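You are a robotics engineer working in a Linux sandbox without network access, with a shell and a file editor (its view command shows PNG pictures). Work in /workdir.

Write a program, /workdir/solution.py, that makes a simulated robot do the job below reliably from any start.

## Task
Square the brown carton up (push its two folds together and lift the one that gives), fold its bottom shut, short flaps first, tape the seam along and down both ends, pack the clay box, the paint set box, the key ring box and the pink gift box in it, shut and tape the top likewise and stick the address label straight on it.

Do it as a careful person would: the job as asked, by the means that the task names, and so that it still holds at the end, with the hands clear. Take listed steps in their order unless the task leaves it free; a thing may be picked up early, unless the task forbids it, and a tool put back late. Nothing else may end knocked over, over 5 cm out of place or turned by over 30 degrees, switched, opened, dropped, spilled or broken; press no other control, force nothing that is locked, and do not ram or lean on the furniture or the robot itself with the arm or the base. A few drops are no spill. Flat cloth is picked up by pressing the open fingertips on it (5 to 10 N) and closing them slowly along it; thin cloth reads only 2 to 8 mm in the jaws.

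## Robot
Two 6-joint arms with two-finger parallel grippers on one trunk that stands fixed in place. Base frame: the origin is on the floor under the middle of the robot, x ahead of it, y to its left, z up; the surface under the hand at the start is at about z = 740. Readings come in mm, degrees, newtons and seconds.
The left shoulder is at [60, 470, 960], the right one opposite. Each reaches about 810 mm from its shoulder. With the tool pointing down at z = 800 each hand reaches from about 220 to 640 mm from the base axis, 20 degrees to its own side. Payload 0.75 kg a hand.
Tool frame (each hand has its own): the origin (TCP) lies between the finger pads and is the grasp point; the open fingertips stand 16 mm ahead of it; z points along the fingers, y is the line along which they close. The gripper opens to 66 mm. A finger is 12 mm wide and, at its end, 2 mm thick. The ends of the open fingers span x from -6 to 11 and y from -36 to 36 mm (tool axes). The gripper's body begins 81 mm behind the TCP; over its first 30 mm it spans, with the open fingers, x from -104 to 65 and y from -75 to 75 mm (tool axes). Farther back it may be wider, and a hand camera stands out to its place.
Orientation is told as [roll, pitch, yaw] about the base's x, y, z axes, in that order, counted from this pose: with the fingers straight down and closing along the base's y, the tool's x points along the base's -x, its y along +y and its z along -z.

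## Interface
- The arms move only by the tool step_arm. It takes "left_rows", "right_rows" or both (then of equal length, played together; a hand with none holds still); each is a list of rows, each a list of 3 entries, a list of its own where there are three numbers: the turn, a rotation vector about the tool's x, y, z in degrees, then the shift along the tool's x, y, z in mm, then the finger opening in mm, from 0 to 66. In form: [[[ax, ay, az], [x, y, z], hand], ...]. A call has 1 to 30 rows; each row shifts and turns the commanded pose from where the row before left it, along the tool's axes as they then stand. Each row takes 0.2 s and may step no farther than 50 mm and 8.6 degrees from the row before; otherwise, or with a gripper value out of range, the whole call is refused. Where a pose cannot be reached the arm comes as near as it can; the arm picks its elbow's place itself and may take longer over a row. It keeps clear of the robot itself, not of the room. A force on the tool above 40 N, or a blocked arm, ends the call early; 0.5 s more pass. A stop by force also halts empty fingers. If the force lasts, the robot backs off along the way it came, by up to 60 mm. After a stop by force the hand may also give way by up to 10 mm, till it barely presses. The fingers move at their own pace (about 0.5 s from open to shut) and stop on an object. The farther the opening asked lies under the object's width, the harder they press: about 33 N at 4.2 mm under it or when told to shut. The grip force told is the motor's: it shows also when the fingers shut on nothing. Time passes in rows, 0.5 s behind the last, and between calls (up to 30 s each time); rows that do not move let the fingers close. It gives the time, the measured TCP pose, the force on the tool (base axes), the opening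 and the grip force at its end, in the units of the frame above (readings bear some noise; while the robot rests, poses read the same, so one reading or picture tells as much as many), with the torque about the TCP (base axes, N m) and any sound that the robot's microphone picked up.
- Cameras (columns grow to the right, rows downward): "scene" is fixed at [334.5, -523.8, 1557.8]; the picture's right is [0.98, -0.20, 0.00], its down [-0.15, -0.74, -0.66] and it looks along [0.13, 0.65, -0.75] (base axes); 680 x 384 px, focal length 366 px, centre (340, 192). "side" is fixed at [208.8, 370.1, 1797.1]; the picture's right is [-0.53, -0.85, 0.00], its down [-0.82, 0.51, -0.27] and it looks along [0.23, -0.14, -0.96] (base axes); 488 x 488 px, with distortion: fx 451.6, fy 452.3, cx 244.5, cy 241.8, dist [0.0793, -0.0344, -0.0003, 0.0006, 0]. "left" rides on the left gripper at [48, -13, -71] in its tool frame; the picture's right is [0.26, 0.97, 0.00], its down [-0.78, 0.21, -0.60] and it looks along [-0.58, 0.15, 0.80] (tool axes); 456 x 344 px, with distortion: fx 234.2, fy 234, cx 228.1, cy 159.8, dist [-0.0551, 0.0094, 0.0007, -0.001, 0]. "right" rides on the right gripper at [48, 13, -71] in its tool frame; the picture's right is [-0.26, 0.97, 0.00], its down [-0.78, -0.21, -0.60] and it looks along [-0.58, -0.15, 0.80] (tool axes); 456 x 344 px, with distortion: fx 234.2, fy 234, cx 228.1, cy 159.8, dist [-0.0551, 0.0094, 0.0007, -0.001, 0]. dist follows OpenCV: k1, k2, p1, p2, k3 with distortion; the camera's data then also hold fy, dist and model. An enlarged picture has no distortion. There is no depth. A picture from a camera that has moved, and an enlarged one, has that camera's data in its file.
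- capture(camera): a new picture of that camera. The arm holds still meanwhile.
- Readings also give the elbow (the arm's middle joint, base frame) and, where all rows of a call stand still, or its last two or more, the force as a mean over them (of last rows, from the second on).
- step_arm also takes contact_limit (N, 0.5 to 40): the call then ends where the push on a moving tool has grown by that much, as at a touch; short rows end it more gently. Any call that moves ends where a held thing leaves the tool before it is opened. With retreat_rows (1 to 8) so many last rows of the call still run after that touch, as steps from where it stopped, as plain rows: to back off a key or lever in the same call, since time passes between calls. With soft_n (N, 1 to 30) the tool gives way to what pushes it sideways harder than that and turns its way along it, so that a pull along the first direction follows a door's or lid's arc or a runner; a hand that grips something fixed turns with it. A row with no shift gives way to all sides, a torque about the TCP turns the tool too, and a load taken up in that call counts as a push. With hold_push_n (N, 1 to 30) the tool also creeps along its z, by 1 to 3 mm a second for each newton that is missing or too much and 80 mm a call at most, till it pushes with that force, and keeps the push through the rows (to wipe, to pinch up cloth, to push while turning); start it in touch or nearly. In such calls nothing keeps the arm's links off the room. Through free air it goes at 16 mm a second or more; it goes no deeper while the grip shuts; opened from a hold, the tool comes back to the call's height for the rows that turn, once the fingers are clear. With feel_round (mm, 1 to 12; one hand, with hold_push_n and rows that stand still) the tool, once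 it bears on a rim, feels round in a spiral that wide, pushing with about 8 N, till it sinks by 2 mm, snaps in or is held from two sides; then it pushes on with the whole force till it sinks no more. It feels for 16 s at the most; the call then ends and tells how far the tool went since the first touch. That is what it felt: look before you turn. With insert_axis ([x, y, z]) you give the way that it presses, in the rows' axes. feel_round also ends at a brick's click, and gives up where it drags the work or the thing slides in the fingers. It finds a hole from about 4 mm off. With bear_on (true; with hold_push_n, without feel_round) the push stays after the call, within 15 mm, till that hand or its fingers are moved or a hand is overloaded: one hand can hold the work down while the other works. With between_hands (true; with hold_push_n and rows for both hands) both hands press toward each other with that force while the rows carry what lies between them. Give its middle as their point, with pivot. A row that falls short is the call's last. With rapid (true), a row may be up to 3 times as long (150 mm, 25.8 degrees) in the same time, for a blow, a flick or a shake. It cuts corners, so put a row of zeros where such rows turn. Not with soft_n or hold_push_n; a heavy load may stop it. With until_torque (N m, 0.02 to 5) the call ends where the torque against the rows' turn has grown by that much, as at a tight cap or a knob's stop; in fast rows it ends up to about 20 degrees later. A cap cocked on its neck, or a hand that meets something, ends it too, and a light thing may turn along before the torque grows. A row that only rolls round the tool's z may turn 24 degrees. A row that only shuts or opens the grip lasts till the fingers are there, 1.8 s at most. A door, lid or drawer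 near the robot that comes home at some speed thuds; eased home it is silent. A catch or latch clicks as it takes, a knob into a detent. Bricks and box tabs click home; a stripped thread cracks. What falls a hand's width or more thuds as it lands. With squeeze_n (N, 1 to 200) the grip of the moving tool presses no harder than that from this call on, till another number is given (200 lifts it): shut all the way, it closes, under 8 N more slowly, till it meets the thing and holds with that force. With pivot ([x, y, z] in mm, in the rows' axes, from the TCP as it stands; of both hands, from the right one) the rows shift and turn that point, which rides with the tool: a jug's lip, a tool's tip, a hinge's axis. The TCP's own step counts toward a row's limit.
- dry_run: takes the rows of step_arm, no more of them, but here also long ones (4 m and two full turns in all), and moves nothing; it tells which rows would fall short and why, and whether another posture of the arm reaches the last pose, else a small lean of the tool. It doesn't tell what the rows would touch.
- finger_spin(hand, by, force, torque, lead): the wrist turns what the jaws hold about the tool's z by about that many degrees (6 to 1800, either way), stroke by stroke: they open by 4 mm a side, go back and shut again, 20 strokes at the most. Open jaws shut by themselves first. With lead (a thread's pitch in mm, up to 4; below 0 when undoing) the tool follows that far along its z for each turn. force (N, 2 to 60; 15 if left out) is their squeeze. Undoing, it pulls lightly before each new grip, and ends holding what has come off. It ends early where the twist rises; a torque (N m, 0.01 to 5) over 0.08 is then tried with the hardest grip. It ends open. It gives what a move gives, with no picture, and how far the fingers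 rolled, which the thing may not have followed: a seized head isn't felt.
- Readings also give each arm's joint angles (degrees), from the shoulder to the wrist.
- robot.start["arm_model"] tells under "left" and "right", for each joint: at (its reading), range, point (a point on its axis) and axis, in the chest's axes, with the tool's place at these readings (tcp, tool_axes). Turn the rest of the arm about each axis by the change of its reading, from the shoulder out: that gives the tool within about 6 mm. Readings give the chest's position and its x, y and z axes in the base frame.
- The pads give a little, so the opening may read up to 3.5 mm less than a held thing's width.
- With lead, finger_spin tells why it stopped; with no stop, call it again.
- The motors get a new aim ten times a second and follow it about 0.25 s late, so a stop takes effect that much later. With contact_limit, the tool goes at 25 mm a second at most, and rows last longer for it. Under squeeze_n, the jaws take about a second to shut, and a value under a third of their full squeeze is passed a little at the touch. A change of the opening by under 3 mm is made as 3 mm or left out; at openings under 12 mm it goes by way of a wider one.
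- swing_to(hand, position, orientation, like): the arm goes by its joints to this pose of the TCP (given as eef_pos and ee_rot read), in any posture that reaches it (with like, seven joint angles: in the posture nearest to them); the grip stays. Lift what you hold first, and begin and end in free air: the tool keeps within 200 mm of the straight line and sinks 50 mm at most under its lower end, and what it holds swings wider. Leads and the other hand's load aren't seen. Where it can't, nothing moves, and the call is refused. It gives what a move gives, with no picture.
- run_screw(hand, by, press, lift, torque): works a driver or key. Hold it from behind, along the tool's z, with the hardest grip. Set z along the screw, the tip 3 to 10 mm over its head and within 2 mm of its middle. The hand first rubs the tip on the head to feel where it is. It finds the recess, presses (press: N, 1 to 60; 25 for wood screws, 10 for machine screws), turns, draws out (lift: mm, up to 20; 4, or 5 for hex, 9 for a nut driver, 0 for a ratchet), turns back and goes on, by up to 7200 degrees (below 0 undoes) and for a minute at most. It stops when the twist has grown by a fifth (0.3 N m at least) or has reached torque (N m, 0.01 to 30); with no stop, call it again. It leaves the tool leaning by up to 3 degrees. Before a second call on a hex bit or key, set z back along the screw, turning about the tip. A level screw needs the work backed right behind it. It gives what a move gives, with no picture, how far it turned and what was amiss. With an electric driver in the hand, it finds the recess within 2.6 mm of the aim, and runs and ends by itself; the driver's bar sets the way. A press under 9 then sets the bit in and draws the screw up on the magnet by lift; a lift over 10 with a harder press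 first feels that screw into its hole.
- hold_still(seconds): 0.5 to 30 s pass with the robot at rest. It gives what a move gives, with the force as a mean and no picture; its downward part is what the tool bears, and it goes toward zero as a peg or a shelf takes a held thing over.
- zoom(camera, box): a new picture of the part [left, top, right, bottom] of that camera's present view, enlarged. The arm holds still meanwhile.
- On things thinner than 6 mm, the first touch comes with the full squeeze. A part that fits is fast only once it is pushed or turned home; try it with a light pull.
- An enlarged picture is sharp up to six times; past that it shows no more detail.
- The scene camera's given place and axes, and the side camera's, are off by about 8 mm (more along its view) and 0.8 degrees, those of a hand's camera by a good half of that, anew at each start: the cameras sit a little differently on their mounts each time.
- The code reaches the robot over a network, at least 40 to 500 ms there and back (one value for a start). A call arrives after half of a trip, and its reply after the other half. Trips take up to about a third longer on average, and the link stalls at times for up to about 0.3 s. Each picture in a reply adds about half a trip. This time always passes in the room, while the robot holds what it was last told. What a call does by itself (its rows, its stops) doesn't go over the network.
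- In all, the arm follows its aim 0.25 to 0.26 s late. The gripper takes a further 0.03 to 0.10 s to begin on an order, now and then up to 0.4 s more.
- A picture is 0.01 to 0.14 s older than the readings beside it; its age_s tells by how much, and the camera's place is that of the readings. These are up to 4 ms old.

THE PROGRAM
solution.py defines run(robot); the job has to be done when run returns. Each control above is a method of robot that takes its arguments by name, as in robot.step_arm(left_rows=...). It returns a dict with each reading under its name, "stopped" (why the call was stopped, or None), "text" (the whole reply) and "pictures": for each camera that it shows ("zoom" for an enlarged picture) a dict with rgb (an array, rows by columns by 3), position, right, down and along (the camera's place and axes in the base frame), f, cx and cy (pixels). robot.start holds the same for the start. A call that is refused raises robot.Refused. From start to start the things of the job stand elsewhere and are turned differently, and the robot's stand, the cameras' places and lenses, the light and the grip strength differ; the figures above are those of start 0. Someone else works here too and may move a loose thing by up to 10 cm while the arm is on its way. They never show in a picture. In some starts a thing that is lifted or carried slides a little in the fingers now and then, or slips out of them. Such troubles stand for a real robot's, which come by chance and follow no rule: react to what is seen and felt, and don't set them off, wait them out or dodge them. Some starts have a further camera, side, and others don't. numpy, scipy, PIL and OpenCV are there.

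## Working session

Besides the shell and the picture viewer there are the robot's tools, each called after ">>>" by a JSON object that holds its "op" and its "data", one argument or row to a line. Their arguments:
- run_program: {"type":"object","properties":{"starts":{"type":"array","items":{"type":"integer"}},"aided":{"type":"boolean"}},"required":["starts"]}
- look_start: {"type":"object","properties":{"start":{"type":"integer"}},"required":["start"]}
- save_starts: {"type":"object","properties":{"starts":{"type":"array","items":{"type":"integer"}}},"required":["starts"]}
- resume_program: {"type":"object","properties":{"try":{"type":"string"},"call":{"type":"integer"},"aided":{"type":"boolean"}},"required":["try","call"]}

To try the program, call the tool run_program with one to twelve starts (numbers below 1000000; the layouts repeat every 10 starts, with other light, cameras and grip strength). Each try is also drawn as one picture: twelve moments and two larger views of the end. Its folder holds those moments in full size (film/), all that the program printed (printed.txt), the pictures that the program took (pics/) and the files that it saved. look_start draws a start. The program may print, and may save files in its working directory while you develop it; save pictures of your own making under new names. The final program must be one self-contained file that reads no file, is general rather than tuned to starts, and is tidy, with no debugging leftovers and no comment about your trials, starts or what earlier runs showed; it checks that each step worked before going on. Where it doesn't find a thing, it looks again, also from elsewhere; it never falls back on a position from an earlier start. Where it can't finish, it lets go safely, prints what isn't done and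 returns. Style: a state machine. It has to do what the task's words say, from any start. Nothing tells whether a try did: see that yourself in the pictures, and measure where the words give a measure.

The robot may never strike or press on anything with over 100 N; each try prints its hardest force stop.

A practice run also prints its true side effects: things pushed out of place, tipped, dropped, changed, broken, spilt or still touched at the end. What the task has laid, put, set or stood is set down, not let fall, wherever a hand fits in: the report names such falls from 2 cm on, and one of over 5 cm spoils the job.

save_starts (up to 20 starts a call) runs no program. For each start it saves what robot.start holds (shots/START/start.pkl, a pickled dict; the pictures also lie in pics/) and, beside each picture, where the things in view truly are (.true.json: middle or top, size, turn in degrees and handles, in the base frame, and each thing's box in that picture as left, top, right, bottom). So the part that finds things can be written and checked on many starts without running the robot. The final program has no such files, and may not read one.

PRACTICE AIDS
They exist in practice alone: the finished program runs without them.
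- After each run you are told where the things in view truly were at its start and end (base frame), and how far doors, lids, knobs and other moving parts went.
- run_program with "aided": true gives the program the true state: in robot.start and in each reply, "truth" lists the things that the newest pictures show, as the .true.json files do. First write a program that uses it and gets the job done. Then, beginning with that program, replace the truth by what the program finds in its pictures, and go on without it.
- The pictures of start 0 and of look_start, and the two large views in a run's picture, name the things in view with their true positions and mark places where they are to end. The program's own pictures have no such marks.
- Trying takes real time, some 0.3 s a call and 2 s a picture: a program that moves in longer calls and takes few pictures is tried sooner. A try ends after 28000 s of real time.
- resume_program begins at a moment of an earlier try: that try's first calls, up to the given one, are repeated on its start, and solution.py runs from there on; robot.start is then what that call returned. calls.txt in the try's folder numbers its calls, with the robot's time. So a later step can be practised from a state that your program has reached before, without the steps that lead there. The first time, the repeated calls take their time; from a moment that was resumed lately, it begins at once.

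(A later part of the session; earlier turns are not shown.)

```bash
cd /workdir/dev; cat src/e_rig.py src/a_geo.py
```

```text
# --------------------------------------------------------------------------------------- the robot as a whole

PARKED = {side: Pose(vec(330, -MIRROR[side] * 440, 1060), DOWN, 66) for side in SIDES}
GATES = {1: vec(28, 0, 84, 30, 15, -30), -1: vec(28, 0, 104, -20, -15, 20)}
TIP_CORNERS = np.array([(8, 32.4, 16), (8, -32.4, 16)])


def nudged(pose, error):
    """The pose turned and shifted along its own axes by six numbers."""
    return Pose(pose.p + pose.R @ error[3:], pose.R @ from_rotvec(error[:3]))


class Rig(Arms):
    """The arms with their cameras and with what they know to be in the way."""

    def __init__(self, robot):
        super().__init__(robot)
        start = robot.start
        self.fixed = {name: View(name, picture) for name, picture in start['pictures'].items() if name not in SIDES}
        self.camera_error = {name: np.zeros(6) for name in start['pictures']}
        self.mount = {}
        for side in SIDES:
            R = Rotation.from_euler('xyz', start[side + '_ee_rot'], degrees=True).as_matrix() @ DOWN
            camera = View(side, start['pictures'][side]).told
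            self.mount[side] = Pose(R.T @ (camera.p - start[side + '_eef_pos']), R.T @ camera.R)
        self.obstacles = {}

    def blocks(self, but=()):
        return ROOM + [block for name, block in self.obstacles.items() if name not in but]

    def space(self, side, jaw):
        return Space(self.arm[side], self.arm[OTHER[side]], self.blocks(), jaw)

    def go_posture(self, side, q, jaw=None, step=42, turn=7.5):
        """Go through free air to a posture with the wrist bent as it is now."""
        arm = self.arm[side]
        jaw = arm.jaw if jaw is None else jaw
        for tries_left in (2, 1, 0):
            try:
                if arm.adrift:
                    self.swing(side, arm.posture)
                way = self.space(side, max(jaw, arm.jaw)).way(arm.posture, q)
                return self.play({side: joint_path(arm, way, jaw, step, turn)})
            except Stopped:
                if not tries_left or arm.has_dropped:
                    raise
                step, turn = step / 2, turn / 1.5

    def bend_wrist(self, side, bent, **pace):
        """Have the wrist bent down (1) or up (-1). It swings through its stretched posture high over the table."""
        if self.arm[side].posture[4] * bent < 0:
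            self.go_posture(side, GATES[-bent], **pace)
            self.swing(side, GATES[bent])

    def go(self, side, pose, bent=1):
        postures = self.arm[side].postures(pose, bent, margin=2)
        if not postures:
            raise Unreachable(f'the {side} hand cannot reach {pose.p.round()}')
        self.bend_wrist(side, bent)
        self.go_posture(side, postures[0], pose.jaw)

    def camera_pose(self, view):
        """Where the view's camera truly was."""
        pose = view.told
        if view.camera in SIDES:
            arm, mount = self.arm[view.camera], self.mount[view.camera]
            tool = arm.at(view.reading + arm.offset)
            pose = Pose(tool.p + tool.R @ mount.p, tool.R @ mount.R)
        return nudged(pose, self.camera_error[view.camera])

    def prepared(self, view):
        """The view with its camera put right and the robot's own parts blinded out."""
        if view.camera in SIDES:
            arm, mount = self.arm[view.camera], self.mount[view.camera]
            R = view.told.R @ mount.R.T
            view.reading = nearest(inverse(arm.side, Pose(view.told.p - R @ mount.p, R)) or [arm.reading], arm.reading)
        view.pose = self.camera_pose(view)
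        for arm in self.arm.values():
            pose = arm.pose
            halo = vec(1, 1, 1) * (2 * CORNERS - 1)[:, None] * (1.5 if arm.side == view.camera else 4)
            for finger in fingers(arm.opening):
                view.cover((finger + halo).reshape(-1, 3) @ pose.R.T + pose.p)
            if arm.side != view.camera:
                centres, radii, _ = arm_balls(arm.side, arm.q, arm.opening, EMPTY)
                ring = np.array([view.pose.R @ vec(cos(a), sin(a), 0) for a in range(0, 360, 30)])
                for centre, radius in zip(centres[12:], radii[12:]):
                    view.cover(centre + ring * (radius + 3))
        return view

    def picture(self, camera):
        return self.prepared(View(camera, self.call('capture', camera=camera)['pictures'][camera]))

    def close_ups(self, point, size):
        """Enlarged pictures of the fixed cameras round a point, from those that have it in view."""
        views = []
        for name, whole in self.fixed.items():
            pose = self.camera_pose(whole)
            middle, corner = whole.project(point, pose), whole.light.shape[::-1]
            half = whole.focus[0] * size / 2 / norm(point - pose.p)
            if (middle > 0).all() and (middle < corner).all():
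                box = np.concatenate([np.maximum(middle - half, 0), np.minimum(middle + half, corner)])
                reply = self.call('zoom', camera=name, box=[int(v) for v in box])
                views.append(self.prepared(View(name, reply['pictures']['zoom'])))
        return views

    def viewpoint(self, side, point, bearing, slope, spin, distance):
        """The pose whose camera sees the point from this bearing and slope, a little above its picture's middle."""
        gaze = -(rot(Z, bearing) @ vec(cos(slope), 0, sin(slope)))
        camera = axes_zy(gaze, rot(Z, bearing) @ -X + Z * 1e-3) @ rot(Z, spin) @ rot(X, -13)
        R = camera @ self.mount[side].R.T
        return Pose(point - gaze * distance - R @ self.mount[side].p, R, 66)

    def look(self, side, point, bearing, slope, distance):
        """A picture of the point by the hand's camera, from as near the given side as the arm can get; or none."""
        arm, space = self.arm[side], self.space(side, 66)
        for turned in (0, 20, -20, 45, -45):
            poses = [self.viewpoint(side, point, bearing + turned, slope, spin, distance) for spin in range(-180, 180, 15)]
            postures = [q for pose in poses for q in arm.postures(pose, 1, 10) if q[2] > 45 and space.room(q) > 25]
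            if postures:
                self.bend_wrist(side, 1)
                self.go_posture(side, nearest(postures, arm.postures(PARKED[side], 1)[0]), 66)
                return [self.picture(side)]
        return []

    def park(self, *sides):
        for side in sides:
            self.go(side, PARKED[side])

    def fingertips(self, side, views):
        """Pixels of the open fingertips' corners. The fingers are what stays dark in all of a hand's pictures."""
        bright = cv2.resize(np.max([view.light for view in views], 0), None, fx=4, fy=4, interpolation=cv2.INTER_CUBIC)
        pixels = []
        for corner in TIP_CORNERS:
            tip, root = views[0].project(np.array([corner, corner * vec(0, 1.4, -1.2)]), self.mount[side])
            window = np.mgrid[-130:130, -130:130].reshape(2, -1).T + (tip * 4).astype(int)
            light = bright[window[:, 1], window[:, 0]]
            dark = (window[light < np.percentile(light, 5) + 28] + .5) / 4
            ahead = dark @ unit(tip - root)
            pixels.append(dark[ahead > ahead.max() - .5].mean(0))
        return np.array(pixels)

    def fit_errors(self, views, carton):
        """Fit the errors of the arms and the cameras, together with the place of the flat carton."""
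        own = {side: [view for view in views if view.camera == side] for side in SIDES}
        tips = {side: self.fingertips(side, own[side]) for side in SIDES}

        def cameras(x):
            self.left.offset, self.left.seat, self.right.offset, self.right.seat, *errors = x[3:].reshape(-1, 6)
            self.camera_error = dict(zip(self.camera_error, errors))
            return [self.camera_pose(view) for view in views]

        def marks():
            misses = [own[side][0].project(TIP_CORNERS, nudged(self.mount[side], self.camera_error[side])) - tips[side]
                      for side in SIDES]
            return np.tile(np.ravel(misses) * .4, 30)

        spread = np.concatenate([(30, 30, 3)] + [(1, 1, 1, 2.5, 2.5, 3), (.4, .4, .01, 5, 4, 3)] * 2 + [
            (.35, .35, .35, 4, 4, 5) if name in SIDES else (.8, .8, .8, 8, 8, 12) for name in self.camera_error])
        result = fit(views, lambda x: lying_carton((*x[:3], 2)), np.append(carton[:3], np.zeros(len(spread) - 3)),
                     spread, kraft, (45, 35, 25, 16, 10, 6, 4, 3), cameras=cameras, marks=marks)
        for arm in self.arm.values():
            arm.adopt()
        return result


"""Square, shut, tape, pack and label a carton with two arms.

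The job is a state machine (class Job). It stands on four layers: geometry, a controller for the soft arms,
a planner for moves through free air, and vision that fits the outlines of known shapes to the pictures.
Lengths are in mm, angles in degrees, forces in newtons; vectors are in the base frame unless said otherwise.
"""
import math
from collections import Counter
from contextlib import suppress
from typing import NamedTuple

import cv2
import numpy as np
from scipy.spatial.transform import Rotation

# ---------------------------------------------------------------------------------------------------- geometry

X, Y, Z = np.eye(3)
ZERO = np.zeros(3)
DOWN = np.diag([-1., 1., -1.])
TIP = np.array([0., 0., 16.])
norm = np.linalg.norm


def vec(*values):
    return np.array(values, float)


def sin(angle):
    return math.sin(math.radians(angle))


def cos(angle):
    return math.cos(math.radians(angle))


def unit(v):
    return v / norm(v)


def heading(v):
    return math.degrees(math.atan2(v[1], v[0]))


def wrapped(angle, period=360):
    return (angle + period / 2) % period - period / 2


def from_rotvec(v):
    return cv2.Rodrigues(np.radians(np.asarray(v, float)))[0]


def rotvec(R):
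    return np.degrees(Rotation.from_matrix(R).as_rotvec())


def rot(axis, angle):
    return from_rotvec(unit(axis) * angle)


def axes_zx(z, x):
    """Tool axes with z as given and x as near as may be to the given one."""
    z = unit(z)
    x = unit(x - z * (x @ z))
    return np.column_stack([x, np.cross(z, x), z])


def axes_zy(z, y):
    return axes_zx(z, np.cross(y, z))


def leaning(way, angle):
    """Direction of fingers that point down from a hand which leans toward `way`."""
    return -Z * cos(angle) - way * sin(angle)


class Pose(NamedTuple):
    """An aim for a hand. `jaw` and `push` (the force to press with) stay as they were if left out."""
    p: np.ndarray
    R: np.ndarray
    jaw: float = None
    push: np.ndarray = None

    def shifted(self, by):
        return self._replace(p=self.p + by)

    def having(self, **changes):
        return self._replace(**changes)


def placed(point, R, jaw=None, push=None, spot=TIP):
    """The pose that brings `spot` (tool frame) to `point`."""
    return Pose(point - R @ spot, R, jaw, push)


class Block:
    def __init__(self, centre, size, yaw=0.):
        self.centre, self.half, self.R = np.asarray(centre, float), np.asarray(size, float) / 2, rot(Z, yaw)

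    def distance(self, points):
        d = np.abs((points - self.centre) @ self.R) - self.half
        return norm(np.maximum(d, 0), axis=-1) + np.minimum(d.max(-1), 0)


class Trouble(Exception):
    """A step did not go as planned; the job looks again and may repeat it."""


class Stopped(Trouble):
    """The robot ended a move early."""


class Unreachable(Trouble):
    """No posture or no free way leads to a pose."""


# -------------------------------------------------------------------------------------------------- kinematics

SIDES = LEFT, RIGHT = 'left', 'right'
OTHER = {LEFT: RIGHT, RIGHT: LEFT}
MIRROR = {LEFT: -1., RIGHT: 1.}
SHOULDER = {LEFT: vec(60, 470, 960), RIGHT: vec(60, -470, 960)}
UPPER_ARM, FOREARM, HAND, BEND = 305.9, 300., 199.8, 11.31
LIMITS = np.array([[-175, 175], [-104, 70], [2, 178], [-175, 175], [-105, 126], [-175, 175]], float)
FLANGE = np.array([[0, 0, 1], [0, 1, 0], [-1, 0, 0]], float)


def chain(side, q):
    """The six joint axes, the elbow, the wrist and the tool's axes."""
    m = MIRROR[side]
    base = from_rotvec((0, 0, m * q[0]))
    elbow = SHOULDER[side] + base @ vec(sin(q[1] + BEND), 0, cos(q[1] + BEND)) * UPPER_ARM
    fore = base @ from_rotvec((0, q[1] + q[2] - 90, 0))
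    rolled = fore @ from_rotvec((m * q[3], 0, 0))
    R = rolled @ from_rotvec((0, q[4], 0)) @ from_rotvec((m * q[5], 0, 0)) @ FLANGE
    axes = np.array([m * Z, base[:, 1], base[:, 1], m * fore[:, 0], rolled[:, 1], m * R[:, 2]])
    return axes, elbow, elbow + fore[:, 0] * FOREARM, R


def forward(side, q):
    _, _, wrist, R = chain(side, q)
    return Pose(wrist + R[:, 2] * HAND, R)


def seated(side, pose, seat, back=False):
    """The pose as it comes out with the arm's base turned and shifted by six numbers, or the way back from that."""
    R, shoulder = from_rotvec(seat[:3]), SHOULDER[side]
    if back:
        return pose.having(p=shoulder + R.T @ (pose.p - shoulder - seat[3:]), R=R.T @ pose.R)
    return pose.having(p=shoulder + seat[3:] + R @ (pose.p - shoulder), R=R @ pose.R)


def inverse(side, pose):
    """The two elbow-up postures of a pose, the wrist bent either way; none if it is out of reach."""
    m = MIRROR[side]
    w = pose.p - pose.R[:, 2] * HAND - SHOULDER[side]
    d = norm(w)
    if not 60 < d < UPPER_ARM + FOREARM - .5:
        return []
    lift = math.degrees(math.acos((UPPER_ARM ** 2 + d ** 2 - FOREARM ** 2) / (2 * UPPER_ARM * d)))
    knee = math.degrees(math.acos((UPPER_ARM ** 2 + FOREARM ** 2 - d ** 2) / (2 * UPPER_ARM * FOREARM)))
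    q2, q3 = heading((w[2], norm(w[:2]))) - lift - BEND, 180 - knee + BEND
    M = (from_rotvec((0, 0, heading(w))) @ from_rotvec((0, q2 + q3 - 90, 0))).T @ pose.R @ FLANGE.T
    q5 = math.degrees(math.acos(min(1, max(-1, M[0, 0]))))
    return [vec(m * heading(w), q2, q3, m * heading((-g * M[2, 0], g * M[1, 0])), g * q5,
                m * heading((g * M[0, 2], g * M[0, 1]))) for g in (1, -1)]


def joint_margin(q):
    return np.minimum(q - LIMITS[:, 0], LIMITS[:, 1] - q).min()


def nearest(postures, q):
    return min(postures, key=lambda other: np.abs(other - q).sum())
```

```bash
cd /workdir/dev; cat src/d_see.py src/c_plan.py
```

```text
# ------------------------------------------------------------------------------------------------------ vision
# A shape is an array of solids. A solid is a slanted block: a corner and the three edges that leave it.

CORNERS = np.array([[i, j, k] for i in (0, 1) for j in (0, 1) for k in (0, 1)], float)
EDGES = np.array([(a, b) for a in CORNERS for b in CORNERS if (b - a).sum() == 1 and (b >= a).all()])


def solid(low, high):
    return np.vstack([low, np.diag(np.subtract(high, low))]).astype(float)


def posed(shape, origin, R):
    shape = np.asarray(shape) @ R.T
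    shape[:, 0] += origin
    return shape


def points_of(shape, which, where):
    return shape[which, 0] + np.einsum('nk,nkd->nd', where, shape[which, 1:])


def struck(shape, eye, points):
    """Whether the ray from the eye through each point meets the shape."""
    inverses = np.linalg.inv(shape[:, 1:])
    start = np.einsum('sd,sdk->sk', eye - shape[:, 0], inverses)[:, None]
    along = (points - eye) @ inverses + 1e-12
    a, b = -start / along, (1 - start) / along
    near, far = np.minimum(a, b).max(2), np.maximum(a, b).min(2)
    return ((near < far) & (far > 0)).any(0)


def outline(shape, eye, step):
    """Points of the shape's outline as seen from the eye: solid, place in it, outward direction."""
    which, where, along = [], [], []
    for i, block in enumerate(shape):
        for a, b in EDGES:
            edge = (b - a) @ block[1:]
            count = int(norm(edge) / step)
            if count:
                which.append(np.full(count, i))
                where.append(a + np.outer((np.arange(count) + .5) / count, b - a))
                along.append(np.tile(edge, (count, 1)))
    which, where = np.concatenate(which), np.vstack(where)
    points = points_of(shape, which, where)
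    out = np.cross(np.vstack(along), points - eye)
    out /= norm(out, axis=1)[:, None] + 1e-9
    ahead, behind = (struck(shape, eye, points + out * .3 * sign) | struck(shape, eye, points + out * 4 * sign)
                     for sign in (1, -1))
    rim = ahead != behind
    return which[rim], where[rim], np.where(ahead[:, None], -out, out)[rim]


def ramp(value, low, high):
    return np.clip((value - low) / (high - low), 0, 1)


class View:
    """A picture with its camera's place, and its colours balanced on what is grey in it."""

    def __init__(self, camera, picture):
        self.camera = camera
        self.focus = vec(picture['f'], picture.get('fy', picture['f']))
        self.centre = vec(picture['cx'], picture['cy'])
        self.lens = picture.get('dist')
        u, _, v = np.linalg.svd(np.column_stack([picture[k] for k in ('right', 'down', 'along')]))
        self.told = self.pose = Pose(np.array(picture['position'], float), u @ v)
        rgb = cv2.GaussianBlur(picture['rgb'].astype(np.float32), (0, 0), .7) + 1
        sample = rgb[::4, ::4].reshape(-1, 3)
        share = sample / sample.sum(1, keepdims=True)
        grey = (np.ptp(share, axis=1) < .085) & (sample.mean(1) > 60) & (sample.max(1) < 245)
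        if grey.mean() > .05:
            rgb /= 3 * np.median(share[grey], 0).astype(np.float32)
        self.light = rgb.mean(2)
        self.red, self.green, self.blue = np.moveaxis(rgb / (3 * self.light[..., None]), 2, 0)
        self.blind = np.zeros(self.light.shape, np.uint8)
        self.ground = np.median(sample.mean(1)[sample.mean(1) > 60])
        self.inks = {}

    def project(self, points, pose=None):
        pose = pose or self.pose
        v = (points - pose.p) @ pose.R
        xy = v[..., :2] / np.maximum(v[..., 2:], 1)
        if self.lens is not None:
            k1, k2, p1, p2, k3 = self.lens
            r2 = np.minimum((xy ** 2).sum(-1, keepdims=True), 3)
            skew = 2 * (xy[..., :1] * p2 + xy[..., 1:] * p1)
            xy = xy * (1 + r2 * (k1 + r2 * (k2 + r2 * k3)) + skew) + r2 * vec(p2, p1)
        return xy * self.focus + self.centre

    def on_plane(self, pixels, z):
        """Where the rays through these pixels come to the height z."""
        K = np.array([[self.focus[0], 0, self.centre[0]], [0, self.focus[1], self.centre[1]], [0, 0, 1]])
        xy = cv2.undistortPoints(np.asarray(pixels, float).reshape(-1, 1, 2), K, self.lens).reshape(-1, 2)
        rays = np.column_stack([xy, np.ones(len(xy))]) @ self.pose.R.T
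        return self.pose.p + rays * ((z - self.pose.p[2]) / np.minimum(rays[:, 2:], -1e-6))

    def cover(self, points):
        """Blind the part of the picture behind the hull of these points."""
        points = points[(points - self.pose.p) @ self.pose.R[:, 2] > 8]
        if len(points) > 2:
            cv2.fillConvexPoly(self.blind, cv2.convexHull(np.clip(self.project(points), -4e3, 4e3).astype(np.int32)), 1)

    def ink(self, colour):
        """How well each pixel has the colour, from 0 to 1; not a number where that cannot be told."""
        if colour not in self.inks:
            self.inks[colour] = np.where(self.blind, np.nan, colour(self)).astype(np.float32)
        return self.inks[colour]

    def sample(self, colour, pixels):
        flat = (pixels - .5).astype(np.float32).reshape(len(pixels), -1, 2)
        ink = cv2.remap(self.ink(colour), flat[..., 0], flat[..., 1], cv2.INTER_LINEAR, borderValue=np.nan)
        return ink.reshape(pixels.shape[:-1])

    def edges(self, shape, colour, reach, step):
        """For the outline's points: the colour's nearest border within `reach` mm across the outline."""
        which, where, out = outline(shape, self.pose.p, step)
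        points = points_of(shape, which, where)
        pixels = self.project(points)
        across = self.project(points + out) - pixels
        scale = norm(across, axis=1) + 1e-9
        across /= scale[:, None]
        pace = max(.5, reach * np.median(scale) / 40) if len(points) else 1
        span = int(max(reach * np.median(scale), 2.5) / pace) if len(points) else 1
        offsets = np.arange(-span - 6, span + 7) * pace
        seen = np.isfinite(self.sample(colour, pixels[:, None] + offsets[[span, span + 12], None] * across[:, None])).all(1)
        ink = self.sample(colour, pixels[:, None] + offsets[:, None] * across[:, None])
        drop = np.nan_to_num((ink[:, 3:-9] - ink[:, 9:-3]) * (ink[:, 12:] < .45) * (ink[:, :-12] > .4))
        offsets = offsets[6:-6]
        best = (drop * np.exp(-.5 * (offsets / offsets[-1]) ** 2)).argmax(1)
        peak = drop[np.arange(len(drop)), best]
        weights = np.maximum(drop - .5 * peak[:, None], 0) * (np.abs(np.arange(len(offsets)) - best[:, None]) < 6)
        borders = pixels + across * ((weights @ offsets) / (weights.sum(1) + 1e-9))[:, None]
        found = peak > .3
        return Edges(which[found], where[found], borders[found], (across / scale[:, None])[found], (seen | found).sum())


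class Edges(NamedTuple):
    which: np.ndarray
    where: np.ndarray
    pixels: np.ndarray
    across: np.ndarray  # mm outward for a pixel to the right and one down
    expected: int


class Fit(NamedTuple):
    x: np.ndarray
    doubt: np.ndarray  # how far off each number may be
    share: float  # of the outline in view, the part that lies on a border of the colour
    count: int  # the number of outline points in that part


def kraft(view):
    warm = view.red - view.blue
    return np.where((view.light < 52) & (warm < .1), np.nan, ramp(warm, .02, .14))


def search(views, model, starts, colour, reach, pace):
    """The best of the starts, each shifted in its first two numbers (x, y) over a grid."""
    ticks = np.arange(-int(reach / pace), int(reach / pace) + 1) * pace
    shifts = np.stack(np.meshgrid(ticks, ticks, [0.]), -1).reshape(-1, 1, 3)
    best = (-np.inf, None)
    for x in starts:
        shape, score = model(x), 0
        for view in views:
            which, where, out = outline(shape, view.pose.p, 2 * pace)
            points = points_of(shape, which, where) + shifts
            inside, outside = (view.sample(colour, view.project(points + out * sign * pace)) for sign in (-1, 1))
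            score = score + np.nansum(inside - .5, 1) + np.nansum(.5 - outside, 1) + np.nansum(inside * (1 - outside), 1)
        i = int(np.argmax(score))
        if score[i] > best[0]:
            best = (score[i], x + np.append(shifts[i, 0, :2], np.zeros(len(x) - 2)))
    return best[1]


def fit(views, model, x, spread, colour, reaches=(16, 9, 5, 3, 3), step=7, cameras=None, marks=None):
    """Lay the outline of model(x) on the colour's borders in all views, starting from x, which may be off by spread.

    With cameras(x), x moves the cameras too; marks() then gives further misses to make small."""
    x, spread = np.array(x, float), np.array(spread, float)
    likely = x.copy()
    cameras = cameras or (lambda _: [view.pose for view in views])

    def misses(x):
        shape = model(x)
        return np.concatenate([((view.project(points_of(shape, e.which, e.where), pose) - e.pixels) * e.across).sum(1)
                               for view, pose, e in zip(views, cameras(x), edges)] + ([marks()] if marks else []))

    for reach in reaches:
        for view, pose in zip(views, cameras(x)):
            view.pose = pose
        edges = [view.edges(model(x), colour, reach, step) for view in views]
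        miss, noise = misses(x), max(.6, reach / 5)
        slopes = np.column_stack([(misses(x + h) - miss) / 1e-3 for h in np.diag(spread * 1e-3)])
        change, pull = np.zeros(len(x)), (likely - x) / spread
        for loose in (4, 2, 1, 1, 1):
            weights = 1 / (1 + ((miss + slopes @ change) / (noise * loose)) ** 2) ** 1.5 / (3 * noise) ** 2
            normal = slopes.T @ (slopes * weights[:, None]) + np.eye(len(x))
            change = np.linalg.solve(normal, pull - slopes.T @ (weights * miss))
        x += change * spread
    for view, pose in zip(views, cameras(x)):
        view.pose = pose
    count = int((np.abs(misses(x)[:sum(len(e.which) for e in edges)]) < 2).sum())
    doubt = np.sqrt(np.diag(np.linalg.inv(normal))) * spread
    return Fit(x, doubt, count / max(1, sum(e.expected for e in edges)), count)


# ------------------------------------------------------------------------------------------ the things' shapes

LENGTH, WIDTH, CARD, FLAP = 220., 150., 3.5, 75.  # the carton inside, its card, its flaps
HINGES = (47., 50.5)  # of the short and the long flaps, from the middle of the walls


def tube(skew, upper=(0, 0, 0, 0), lower=(0, 0, 0, 0)):
    """The carton round the middle of its front wall, with x toward its left end, y out of that wall, z along the tube.

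    `skew` is 90 when it is square; the flaps (left, back, right, front) are folded inward by the angles given."""
    side = WIDTH * vec(-cos(skew), -sin(skew), 0)
    corners = [X * LENGTH / 2, X * LENGTH / 2 + side, side - X * LENGTH / 2, -X * LENGTH / 2]
    shape = []
    for i, corner in enumerate(corners):
        run, hinge = corners[(i + 1) % 4] - corner, HINGES[i % 2]
        along = unit(run)
        out = vec(-along[1], along[0], 0)
        shape.append((corner - Z * hinge, run, Z * 2 * hinge, out * CARD))
        for up, fold in ((Z, upper[i]), (-Z, lower[i])):
            face = (out * cos(fold) + up * sin(fold)) * CARD
            shape.append((corner + along * 3 + up * hinge + (out * CARD - face) / 2, run - along * 6,
                          (up * cos(fold) - out * sin(fold)) * FLAP, face))
    return np.array(shape)


LYING, UPTURNED, UPRIGHT = 'lying', 'upturned', 'upright'
WAIST = {UPTURNED: TABLE + 126, UPRIGHT: TABLE + 52.5}


class Carton:
    """Where the carton is and how it is folded.

    x, y: the middle of its plan or, while it lies, of the wall that it lies on. t points along its length to the left
    end, w across it to the back. The flaps are the upper ones (left, back, right, front), folded inward."""

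    def __init__(self, stance, x, y, heading, skew=90., *flaps):
        self.stance, self.heading, self.skew, self.flaps = stance, heading, skew, flaps or (0, 0, 0, 0)
        self.numbers = vec(x, y, heading, skew, *self.flaps)
        self.centre, self.t, self.w = vec(x, y, 0), rot(Z, heading) @ X, rot(Z, heading) @ -Y
        if stance != LYING:
            self.short_hinge, self.long_hinge = (WAIST[stance] + hinge for hinge in HINGES)
            self.top = self.long_hinge + 2

    def point(self, s, w, z):
        return self.centre + self.t * s + self.w * w + Z * z

    def folded(self, *flaps, skew=None):
        return Carton(self.stance, *self.numbers[:3], skew or self.skew, *flaps)

    def toward(self, other, share):
        return Carton(self.stance, *(self.numbers + (other.numbers - self.numbers) * share))

    @property
    def shape(self):
        if self.stance == LYING:
            return posed(tube(self.skew), self.point(0, 0, TABLE + CARD), np.column_stack([self.t, -Z, -self.w]))
        origin = self.point(WIDTH / 2 * cos(self.skew), -WIDTH / 2 * sin(self.skew), WAIST[self.stance])
        return posed(tube(self.skew, self.flaps, [90 * (self.stance == UPRIGHT)] * 4), origin, rot(Z, self.heading))

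    @property
    def block(self):
        return bounds(self.shape, self.heading)


def bounds(shape, yaw):
    """The upright block round a shape, down to the table."""
    corners = (shape[:, :1] + CORNERS @ shape[:, 1:]).reshape(-1, 3) @ rot(Z, yaw)
    low, high = np.append(corners[:, :2].min(0), TABLE), corners.max(0)
    return Block(rot(Z, yaw) @ (low + high) / 2, high - low, yaw)


def lying_carton(x):
    return Carton(LYING, *x).shape


def green_over(view):
    return view.green - (view.red + view.blue) / 2


def blue(view):
    return ramp(view.blue - view.red, .03, .11)


def green(view):
    return ramp(green_over(view), .025, .07)


def pink(view):
    warm = view.red - view.blue
    return ramp(-green_over(view) - .2 * warm, .015, .04) * ramp(warm, 0, .04)


def red(view):
    return ramp(view.red - view.green - .6 * (view.green - view.blue), .12, .26)


def white(view):
    return ramp(view.light / view.ground, 1.2, 1.6) * ramp(-np.abs(green_over(view)), -.05, -.03) * (1 - blue(view))


def white_and_orange(view):
    warm = view.red - view.blue
    return np.maximum(white(view), ramp(-green_over(view), .01, .035) * ramp(warm, .17, .22) * (1 - pink(view)))


def brightness(view):
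    return view.light


def warmth(view):
    return np.where(view.light < 22, np.nan, view.red - view.blue)


def amber(view):
    return ramp(warmth(view), .23, .31)


def disc(centre, radius, thickness=1):
    bar = [solid((-radius, -.2 * radius, -thickness), (radius, .2 * radius, 0))]
    return np.vstack([posed(bar, centre, rot(Z, angle)) for angle in np.arange(0, 180, 22.5)])


def box(size):
    return np.array([solid(vec(*size) * vec(-.5, -.5, 0), vec(*size) * vec(.5, .5, 1))])


class Kind(NamedTuple):
    """A thing that lies flat: its shape in its colour, the height of its origin, and the headings it may have."""
    shape: np.ndarray
    colour: object
    height: float
    headings: range

    def at(self, x):
        """x: the origin's x and y, the heading, the origin's height."""
        return posed(self.shape, vec(x[0], x[1], x[3]), rot(Z, x[2]))


CLAY, PAINT, KEYS, GIFT = 'clay box', 'paint set box', 'key ring box', 'pink gift box'
LABEL, GUN, BOARD = 'address label', 'tape gun', 'board'
SIZES = {CLAY: (100, 50, 32), PAINT: (105, 40, 28), KEYS: (62, 44, 24), GIFT: (50, 50, 36), LABEL: (114, 76, .5)}
KINDS = {name: Kind(box(SIZES[name]), colour, TABLE + 9, range(0, 180, 12))
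         for name, colour in ((PAINT, blue), (KEYS, green), (GIFT, pink))}
KINDS[CLAY] = Kind(np.array([solid((-50, -25, 31), (50, 25, 32))]), white_and_orange, TABLE + 9, range(0, 180, 12))
KINDS[BOARD] = Kind(box((330, 200, 9)), kraft, TABLE, range(0, 180, 6))
KINDS[LABEL] = Kind(box(SIZES[LABEL]), white, TABLE + 75, range(-60, 61, 10))
# The gun's frame: the origin in the handle where it is gripped, x toward the roller, y toward the roll.
HANDLE, ROLLER = solid((-100, -11, -13.5), (25, 10, 13.5)), vec(190, -33.5, 0)
KINDS[GUN] = Kind(np.vstack([[HANDLE], disc(vec(85.5, 26, 25), 37)]), red, TABLE + 29, range(-60, 61, 6))
HANDLE_AND_TAPE = np.vstack([[HANDLE, [(133, 51, -24), (46, -90, 0), (0, 0, 48), (1, .5, 0)]],
                             disc(vec(85.5, 26, 24), 53.5, 48), disc(ROLLER + Z * 24, 12, 48)])


def hanging_label(x):
    """x: the held edge's x and y, the heading, the held edge's height, and by how much the free end droops."""
    edge, shape = vec(x[0], x[1], x[3]), []
    for share in (.2, .65, .95, 1.05):
        R = rot(Z, x[2]) @ rot(Y, 24 + x[4] * share)
        shape.append(posed([solid((0, -38, -.5), (28.5, 38, 0))], edge, R)[0])
        edge = edge + R[:, 0] * 28.5
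    return np.array(shape)


def locate(views, name, near, reach):
    """Find a thing within reach of a point."""
    kind = KINDS[name]
    x = search(views, kind.at, [vec(*near[:2], a, kind.height) for a in kind.headings], kind.colour, reach, 7)
    return fit(views, kind.at, x, (15, 15, 12, 3), kind.colour, (12, 8, 5, 3, 3), step=5)


def locate_carton(views, guesses):
    """Find the carton near one of several guesses, which all have the same stance."""
    stance = guesses[0].stance

    def model(x):
        return Carton(stance, *x).shape

    starts = [guess.numbers + np.eye(8)[2] * turn for guess in guesses for turn in (0, -8, 8, -18, 18)]
    spread = (15, 15, 8, 10, .1, .1, .1, .1) if stance == LYING else (15, 15, 8, 8, 20, 20, 20, 20)
    return fit(views, model, search(views, model, starts, kraft, 130, 9), spread, kraft, (16, 12, 8, 5, 3, 3))


def room_taken(name, x):
    """The block that a thing takes up; the label's includes its feeder."""
    whole = {LABEL: [solid((-57, -60, 0), (86, 60, 1))], GUN: [solid((-101, -46, 0), (206, 80, 29))]}
    return bounds(posed(whole.get(name, KINDS[name].shape), vec(x[0], x[1], x[3]), rot(Z, x[2])), x[2])


# ---------------------------------------------------------------------------------------------------- planning

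TABLE = 740.
STAND = Block((0, 0, 435), (400, 1400, 800))
ROOM = [Block((1000, 0, TABLE - 40), (1600, 1600, 80)), STAND,
        Block((755, 350, 873), (230, 420, 270)), Block((500, 780, 1000), (2000, 260, 2000))]


def lattice(low, high, step=14):
    """Points on the edges of a block."""
    ticks = [np.linspace(a, b, int((b - a) / step) + 2) for a, b in zip(low, high)]
    points = np.stack(np.meshgrid(*ticks), -1).reshape(-1, 3)
    return points[((points == low) | (points == high)).sum(1) >= 2]


FINGER = np.array([(x, y, 16 - length) for length in (0, 8, 16, 26, 36, 48, 61, 74, 88) for k in [min(1, length / 62)]
                   for x in np.linspace(-6 - 20 * k, 6 + 28 * k, 3) for y in (0, 2 + 27 * k)])
PALM = np.vstack([lattice((-30, -76, -100), (22, 76, -72)), lattice((-104, -27, -135), (-30, 27, -88)),
                  lattice((38, -25, -87), (62, 25, -61)), lattice((-35, -35, -225), (38, 35, -100), 22)])


def fingers(jaw):
    return [(FINGER + Y * jaw / 2) * vec(1, sign, 1) for sign in (1, -1)]


def clearance(pose, blocks, behind=0):
    """Least distance of the blocks from the hand, leaving out the first `behind` mm of the fingers."""
    points = np.vstack(fingers(pose.jaw) + [PALM])
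    points = points[points[:, 2] <= 16 - behind] @ pose.R.T + pose.p
    return min(block.distance(points).min() for block in blocks)


def arm_balls(side, q, jaw, held):
    """Centres and radii of balls that wrap an arm and what it holds, and its wrist."""
    _, elbow, wrist, R = chain(side, q)
    hand = [(2 * k, sign * (jaw / 2 + 1 + 4.2 * k), 12 - 19 * k, 7 + 7.5 * k)
            for sign in (-1, 1) for k in (0, .5, 1, 1.7, 2.4, 3.2)]
    hand += [(-4, y, -88, 29) for y in (-56, -28, 0, 28, 56)] + [(0, 0, z, 44) for z in (-125, -165, -205)]
    hand += [(-80, 0, -112, 36), (-48, 0, -108, 33), (50, -10, -74, 22), (50, 10, -74, 22)]
    hand = np.vstack([hand, held])
    links = np.vstack([np.linspace(wrist, elbow, 8)[1:], np.linspace(elbow, SHOULDER[side], 7)[1:-1]])
    centres = np.vstack([(hand[:, :3] + Z * HAND) @ R.T + wrist, links])
    return centres, np.append(hand[:, 3], np.full(len(links), 42.)), wrist


class Space:
    """The joint space of one arm among blocks and the other arm."""

    def __init__(self, arm, other, blocks, jaw):
        self.arm, self.jaw = arm, jaw
        self.other = arm_balls(other.side, other.posture, other.jaw, other.held)
        self.centres, self.turns, self.halves = (np.array([getattr(b, k) for b in blocks])
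                                                 for k in ('centre', 'R', 'half'))

    def room(self, q):
        centres, radii, wrist = arm_balls(self.arm.side, q, self.jaw, self.arm.held)
        over_stand = wrist[0] < STAND_EDGE + 10 and wrist[2] < WRIST_FLOOR + 8
        if joint_margin(q - self.arm.offset) < 2 or not 20 < q[2] < 170 or abs(q[4]) < 12 or over_stand:
            return -1e3
        d = np.abs((centres - self.centres[:, None]) @ self.turns) - self.halves[:, None]
        d = norm(np.maximum(d, 0), axis=-1) + np.minimum(d.max(-1), 0)
        apart = norm(centres[:, None] - self.other[0], axis=-1) - self.other[1] - 10
        return min((d - radii).min(), (apart - radii[:, None]).min())

    def way(self, start, end, gap=22):
        """Postures from start to end with free straight moves between them, found by two random trees."""
        ends = [(q, self.room(q)) for q in (start, end)]

        def free(a, b):
            steps = np.linspace(a, b, 2 + int(np.abs(b - a) @ vec(10, 10, 7, 4, 4, 2) / 22))[1:]
            return all(self.room(q) > min([gap] + [room - 2 + np.abs(q - e).max() * (.8 if room > -1e3 else 60)
                                                   for e, room in ends])
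                       for k in (4, 2, 6, 0, 1, 3, 5, 7) for q in steps[k::8])

        def branch(tree, q):
            return min(tree, key=lambda way: np.abs(way[-1] - q).sum())

        if free(start, end):
            return [start, end]
        random, trees = np.random.default_rng(0), [[[start]], [[end]]]
        for i in range(1500):
            q = start + (end - start) * random.random() - vec(0, 12, 6, 0, 0, 0)
            q += random.normal(size=6) * vec(14, 18, 22, 16, 18, 16) * (1 + i / 300)
            mine = branch(trees[i % 2], q)
            q = mine[-1] + (q - mine[-1]) * min(1, (6 + 30 * random.random()) / np.abs(q - mine[-1]).max())
            if not free(mine[-1], q):
                continue
            trees[i % 2].append(mine + [q])
            theirs = branch(trees[1 - i % 2], q)
            if free(q, theirs[-1]):
                way = (mine + [q] + theirs[::-1])[::-1 if i % 2 else 1]
                kept = [0]
                while kept[-1] < len(way) - 1:
                    j = kept[-1]
                    kept.append(next(k for k in range(len(way) - 1, j, -1) if k == j + 1 or free(way[j], way[k])))
                return [way[k] for k in kept]
        raise Unreachable(f'no free way for the {self.arm.side} arm')


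def joint_path(arm, way, jaw, step=42, turn=7.5):
    """Poses, one a row, along straight lines in joint space."""
    path = []
    for a, b in zip(way, way[1:]):
        probes = [arm.at(q) for q in np.linspace(a, b, 9)]
        rows = 8 * max(max(norm(u.p - v.p) / step, norm(rotvec(u.R.T @ v.R)) / turn) for u, v in zip(probes, probes[1:]))
        rows = math.ceil(max(rows, np.abs(b - a).max() / 12, 1))
        path += [arm.at(q).having(jaw=jaw, push=ZERO) for q in np.linspace(a, b, rows + 1)[1:]]
    return path
```

```bash
cd /workdir/dev; cat wrap.py wrap2.py; cat mk.sh sub.py; ls /workdir/runs | tail -15; ls /workdir/runs/105_start40 | head -30
```

```text
# ---- development wrapper ----
import pickle, os, sys, glob, time, traceback, io
np.set_printoptions(precision=1, suppress=True, linewidth=220)
class _U(pickle.Unpickler):
    def find_class(s, m, n): return globals()[n] if m == '_sol' else super().find_class(m, n)
import types
_m = types.ModuleType('_sol'); sys.modules['_sol'] = _m
for _k, _v in list(globals().items()):
    if isinstance(_v, (type, types.FunctionType)) and getattr(_v, '__module__', None) == globals().get('__name__', 'builtins') or _k in ('Pose', 'Fit', 'Edges'):
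        _v.__module__ = '_sol'; setattr(_m, _k, _v)
_D = dict(n=0, truth={}, seen=[], state='', k=0, t=0)
_log = open('log.txt', 'a')
def log(*a): print(_D['n'], *a, file=_log, flush=True)
_call = Arms.call
def _dev_call(s, name, **kw):
    _D['n'] += 1
    try: r = _call(s, name, **kw)
    except Trouble as e:
        log('!!', name, type(e).__name__, e, [(a.side[0], a.pose.p) for a in s.arm.values()]); _notes(s.reply); raise
    if 'time_s' in r: _D['t'] = r['time_s']; _notes(r)
    if r.get('pictures'):
        _D['pic'] = list(r['pictures'].values())[0]; _D['seen'] = r.get('truth', [])
        for t in _D['seen']: _D['truth'][t['name']] = t
    return r
def _notes(r):
    for ln in r['text'].split('\n'):
        if not ln.startswith(('left_', 'right_', 'time_s', 'chest', 'stops so far', 'head pan', 'right joints', 'left joints')) and ln != r['stopped']: log('  NOTE', ln[:200])
Arms.call = _dev_call
_prepared = Rig.prepared
def _dev_prepared(s, view):
    v = _prepared(s, view); v.n = _D['n']
    if "pic" in _D and "DRY" not in os.environ:
        p = dict(_D['pic']); p['rgb'] = cv2.imencode('.png', p['rgb'])[1]
        with open('views.pkl', 'ab') as f:
            pickle.dump(dict(n=_D['n'], state=_D['state'], camera=v.camera, pic=p, pose=tuple(v.pose[:2]), blind=cv2.imencode('.png', v.blind)[1], truth=_D['seen'],
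                             reply={k: x for k, x in s.reply.items() if k not in ('pictures', 'truth', 'text', 'arm_model')}, tool={h: tuple(a.pose[:2]) for h, a in s.arm.items()}), f)
    return v
Rig.prepared = _dev_prepared
def rep(rig, tag, *hs):
    for h in hs or SIDES:
        a = rig.arm[h]; log(tag, h[0], 'p', a.pose.p, 'err', a.pose.p-a.aim.p, 'F', rig.reply[h+'_force'], 'o', a.opening, 'q', a.q.round())

# ---- development driver ----
def _cart(c): return np.round(c.numbers, 1)
def _truth(*names):
    out = []
    for t in _D['seen']:
        n = t['name']
        if n == 'brown carton': out.append(f"C{t['centre']} y{t['yaw']} t{t['tilt']}")
        elif n.startswith('brown carton') and t.get('now'): out.append(''.join(w[0] for w in n.replace('back', 'Back').split()[2:])+'=%d' % t['now'])
        elif any(k in n for k in names) and 'centre' in t: out.append(f"{n[:9]}{t['centre']} y{t.get('yaw')} t{t.get('tilt')}")
    return ' '.join(out)
_fit = fit
def fit(views, model, x, *a, **k):
    r = _fit(views, model, x, *a, **k); log('   fit', len(views), r.x[:8], 'doubt', r.doubt[:4], 'share %.2f' % r.share, r.count); return r
_see = Job.see_carton
def _dev_see(s, *a, **k):
    try: return _see(s, *a, **k)
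    finally: log('   truth', _truth())
Job.see_carton = _dev_see
_note = Job.note
def _dev_note(s, name, x):
    t = _D['truth'].get({GUN: 'red tape gun', BOARD: 'order ware board'}.get(name, name), {}); log('   note', name, x, t.get('centre'), t.get('yaw')); return _note(s, name, x)
Job.note = _dev_note
_part = Job.part_walls
def _dev_part(s):
    try: _part(s)
    finally: log('   table_error', s.table_error)
Job.part_walls = _dev_part
_play = Arms.play
SLOW = {}
def _dev_play(s, paths, **k):
    n = SLOW.get(_D['state']); f = sys._getframe(1)
    if n and f.f_code.co_name != 'go_posture' and not k:
        count = max(map(len, paths.values()))
        for i in range(0, count, n):
            _dev_play1(s, {h: p[min(i, len(p)-1):i+n] for h, p in paths.items()})
            for cam in s.fixed: s.picture(cam) if cam == 'scene' else None
            log('      ', _truth()); s.close_ups(s.carton.block.centre+Z*80, 420)
    else: _dev_play1(s, paths, **k)
def _dev_play1(s, paths, **k):
    try: return _play(s, paths, **k)
    finally:
        f = sys._getframe(1); names = []
        while f and f.f_code.co_name not in (_D['state'], 'part_walls', 'press_wall'): names.append(f.f_code.co_name); f = f.f_back
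        if 'go_posture' not in names:
            log('  L%d' % (f.f_lineno if f else 0), *['%s e%s o%.1f F%s q%s' % (h[0], (s.arm[h].pose.p-s.arm[h].aim.p), s.arm[h].opening, np.round(s.reply[h+'_force']).astype(int), s.arm[h].q[[2, 4]].round().astype(int)) for h in paths])
Arms.play = _dev_play

STATES = 'calibrate survey slide square stand_up true_up crease shut fetch_gun tape_first_end tape_seam tape_last_end return_gun inspect_tape flip spread take_box put_box fetch_label see_label lay_label press_label recover'.split()
_gaps = Job.tape_gaps
def _dev_gaps(s):
    g = _gaps(s); log('   gaps', g); return g
Job.tape_gaps = _dev_gaps
def _save(job, state):
    d = {k: (('M', v.__name__) if isinstance(v, types.MethodType) else v) for k, v in job.__dict__.items() if k not in ('robot', 'reply', 'fixed')}
    pickle.dump((d, state, {k: v for k, v in _D.items() if k != 'pic'}), open('ck_%d_%s_%.1f.pkl' % (_D['n'], state, _D['t']), 'wb'))
def _begin(robot):
    if robot.start.get('time_s', 0) > 0:
        job = Job.__new__(Job); job.robot = robot; job.reply = robot.start; job.__dict__.update({k: v for k, v in Job(type('R', (), dict(start=pickle.load(open(glob.glob('/workdir/runs/*/start.pkl')[0], 'rb'))))).__dict__.items() if k not in ('robot', 'reply')})
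        fs = [f for f in sorted(glob.glob('/workdir/runs/*/ck_*_*.pkl'), key=os.path.getmtime) if abs(float(f.split('_')[-1][:-4])-robot.start['time_s']) < 4]
        def _miss(f):
            try: a = pickle.load(open(f, 'rb'))[0]['arm']
            except Exception: return 1e9
            return sum(np.abs(a[h].reading-np.delete(robot.start[h+'_joint angles'], 2)).sum() for h in SIDES)+abs(float(f.split('_')[-1][:-4])-robot.start['time_s'])*.3
        fs = sorted(fs, key=lambda f: -_miss(f))
        d, state, D = pickle.load(open(fs[-1], 'rb')); _D.update(D); log('resumed', fs[-1])
        job.__dict__.update({k: getattr(job, v[1]) if isinstance(v, tuple) and len(v) == 2 and isinstance(v[0], str) and v[0] == 'M' else v for k, v in d.items()})
        if 'fixed' not in d: job.fixed = {n: View(n, p) for n, p in pickle.load(open(_D['start'], 'rb'))['pictures'].items() if n not in SIDES}
        else: _D['start'] = sorted(glob.glob('/workdir/runs/*_' + os.path.dirname(fs[-1]).split('_')[-1] + '/start.pkl'))[-1]
        if 'packed' in d: job.unpacked = [b for b in BOXES if b not in d['packed']]
        job.state = getattr(job, {'pack': 'take_box'}.get(state, state)); return job
    job = Job(robot); pickle.dump(dict(robot.start), open('start.pkl', 'wb')); _D['start'] = os.path.abspath('start.pkl')
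    return job
class _Halt(Exception): pass
def _hook(name):
    f = getattr(Job, name)
    def g(s):
        _D['state'] = name; log('STATE', name, 't', _D['t'], 'tries', s.tries)
        if _D['n']: _save(s, name)
        if name == STOP or (name, s.carton and s.carton.stance) == STOP or _D.get('fails', 0) > MAXFAIL: raise _Halt
        try: return f(s)
        except Exception as e:
            log('FAILED', name, repr(e), traceback.format_exc().split('\n')[-8:] if not isinstance(e, Trouble) else ''); _D['fails'] = _D.get('fails', 0)+1
            raise
    g.__name__ = name; setattr(Job, name, g)
import re
for _n in STATES: _hook(_n)
MAXFAIL = 3
def run(robot):
    job = _begin(robot); _D['fails'] = 0
    try: job.run()
    except _Halt: pass
    except Exception as e: print('CRASH', repr(e)[:200]); log(traceback.format_exc())
    try:
        for cam in job.fixed: job.picture(cam); log('END', _truth('box', 'label', 'gun'))
        if job.carton: job.close_ups(job.carton.block.centre, 520)
    except Exception as e: log(repr(e))
    print('ended in', _D['state'])
STOP = None
def _true_grasp(s):
    t = _D['truth'].get('red tape gun')
    if not t or 'DRY' in os.environ: return None
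    hand = s.right.pose; v = hand.R.T@(vec(*t['centre'])-vec(*t['handles'][0]))
    sl = math.degrees(math.atan2(v[0], v[2])); give = math.degrees(math.atan2(-v[1], math.hypot(v[0], v[2])))-10.25
    G = Grasp(sl, 0, 0, give).gun.R; nip = G.T@(NIP-(hand.R.T@(vec(*t['centre'])-hand.p)-G@vec(48.5, 17, 0)))
    return vec(sl, nip[0], nip[2], give, nip[1])
_see_grasp = Job.see_grasp
def _dev_see_grasp(s, *a):
    _see_grasp(s, *a); s.picture(RIGHT); t = _true_grasp(s); log('   grasp', np.array(s.grasp), 'true', t, 'o', s.right.opening, 'grip', s.reply['right_grip_force'])
    if TRUE_GRASP and t is not None: s.hold_gun(Grasp(*t[:3]))
Job.see_grasp = _dev_see_grasp
TRUE_GRASP = TRUE_ROLLER = False
_roll = Job.roll
def _dev_roll(s, *a, **k):
    _roll(s, *a, **k); c = s.carton; r = s.right.point(s.right.spot)-c.centre
    rip = 'RIP'*s.heard('rip'); tr = ''
    if TRUE_ROLLER and 'DRY' not in os.environ:
        s.picture(RIGHT); t = _true_grasp(s); G = Grasp(*t[:4]); p = s.right.point(G.point(ROLLER)+G.gun.R@(-Y*t[4]))-c.centre
        tr = 'TRUE s %.0f w %.0f z %.0f sl %.1f give %.1f slid %.0f' % (p@c.t, p@c.w, p[2]-c.top, t[0], t[3], t[1])
    if 'DRY' not in os.environ: log('      roller s %.0f w %.0f z %.0f' % (r@c.t, r@c.w, r[2]-c.top), 'aim', np.array(a[-1][:3], float), 'push %.1f F %.1f' % (norm(s.right.aim.push), abs(s.right.pressing(c.t))), 'give %.1f' % s.grasp.give, 'dq', (s.right.q-s.right.posture)[[0, 1, 5]], 'o', s.right.opening, tr, rip)
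Job.roll = _dev_roll
#!/bin/bash
cd /workdir/dev; cat src/*.py "$@" > ../solution.py
import os
os.chdir('/workdir/dev/src')
def sub(f,a,b,n=1):
    f={'a':'a_geo.py','b':'b_arm.py','c':'c_plan.py','d':'d_see.py','e':'e_rig.py','f':'f_hands.py','g':'g_job.py','z':'z_run.py'}.get(f,f)
    s=open(f).read(); assert a in s,(f,a); assert n==0 or s.count(a)==1,('many',s.count(a),a); open(f,'w').write(s.replace(a,b))
def between(f,a,b,new):
    f={'a':'a_geo.py','b':'b_arm.py','c':'c_plan.py','d':'d_see.py','e':'e_rig.py','f':'f_hands.py','g':'g_job.py','z':'z_run.py'}.get(f,f)
    s=open(f).read(); i=s.index(a); j=s.index(b,i+1) if b else len(s); open(f,'w').write(s[:i]+new+s[j:])
102_start37
102_start38
102_start39
103_start36
104_start34
105_start34
105_start35
105_start36
105_start37
105_start40
105_start41
105_start42
105_start43
105_start48
105_start49
calls.txt
ck_102_stand_up_212.5.pkl
ck_111_true_up_244.1.pkl
ck_122_true_up_273.2.pkl
ck_128_crease_278.7.pkl
ck_134_shut_300.8.pkl
ck_162_fetch_gun_354.1.pkl
ck_173_tape_first_end_388.1.pkl
ck_196_recover_423.7.pkl
ck_201_return_gun_434.5.pkl
ck_209_inspect_tape_461.2.pkl
ck_223_recover_482.1.pkl
ck_227_shut_490.3.pkl
ck_235_recover_504.0.pkl
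ck_239_shut_515.6.pkl
ck_247_recover_529.6.pkl
ck_46_survey_97.5.pkl
ck_62_slide_130.2.pkl
ck_73_slide_153.7.pkl
ck_79_square_158.9.pkl
ck_96_slide_207.8.pkl
film
film.png
log.txt
pics
printed.txt
solution.py
start.pkl
views.pkl
```

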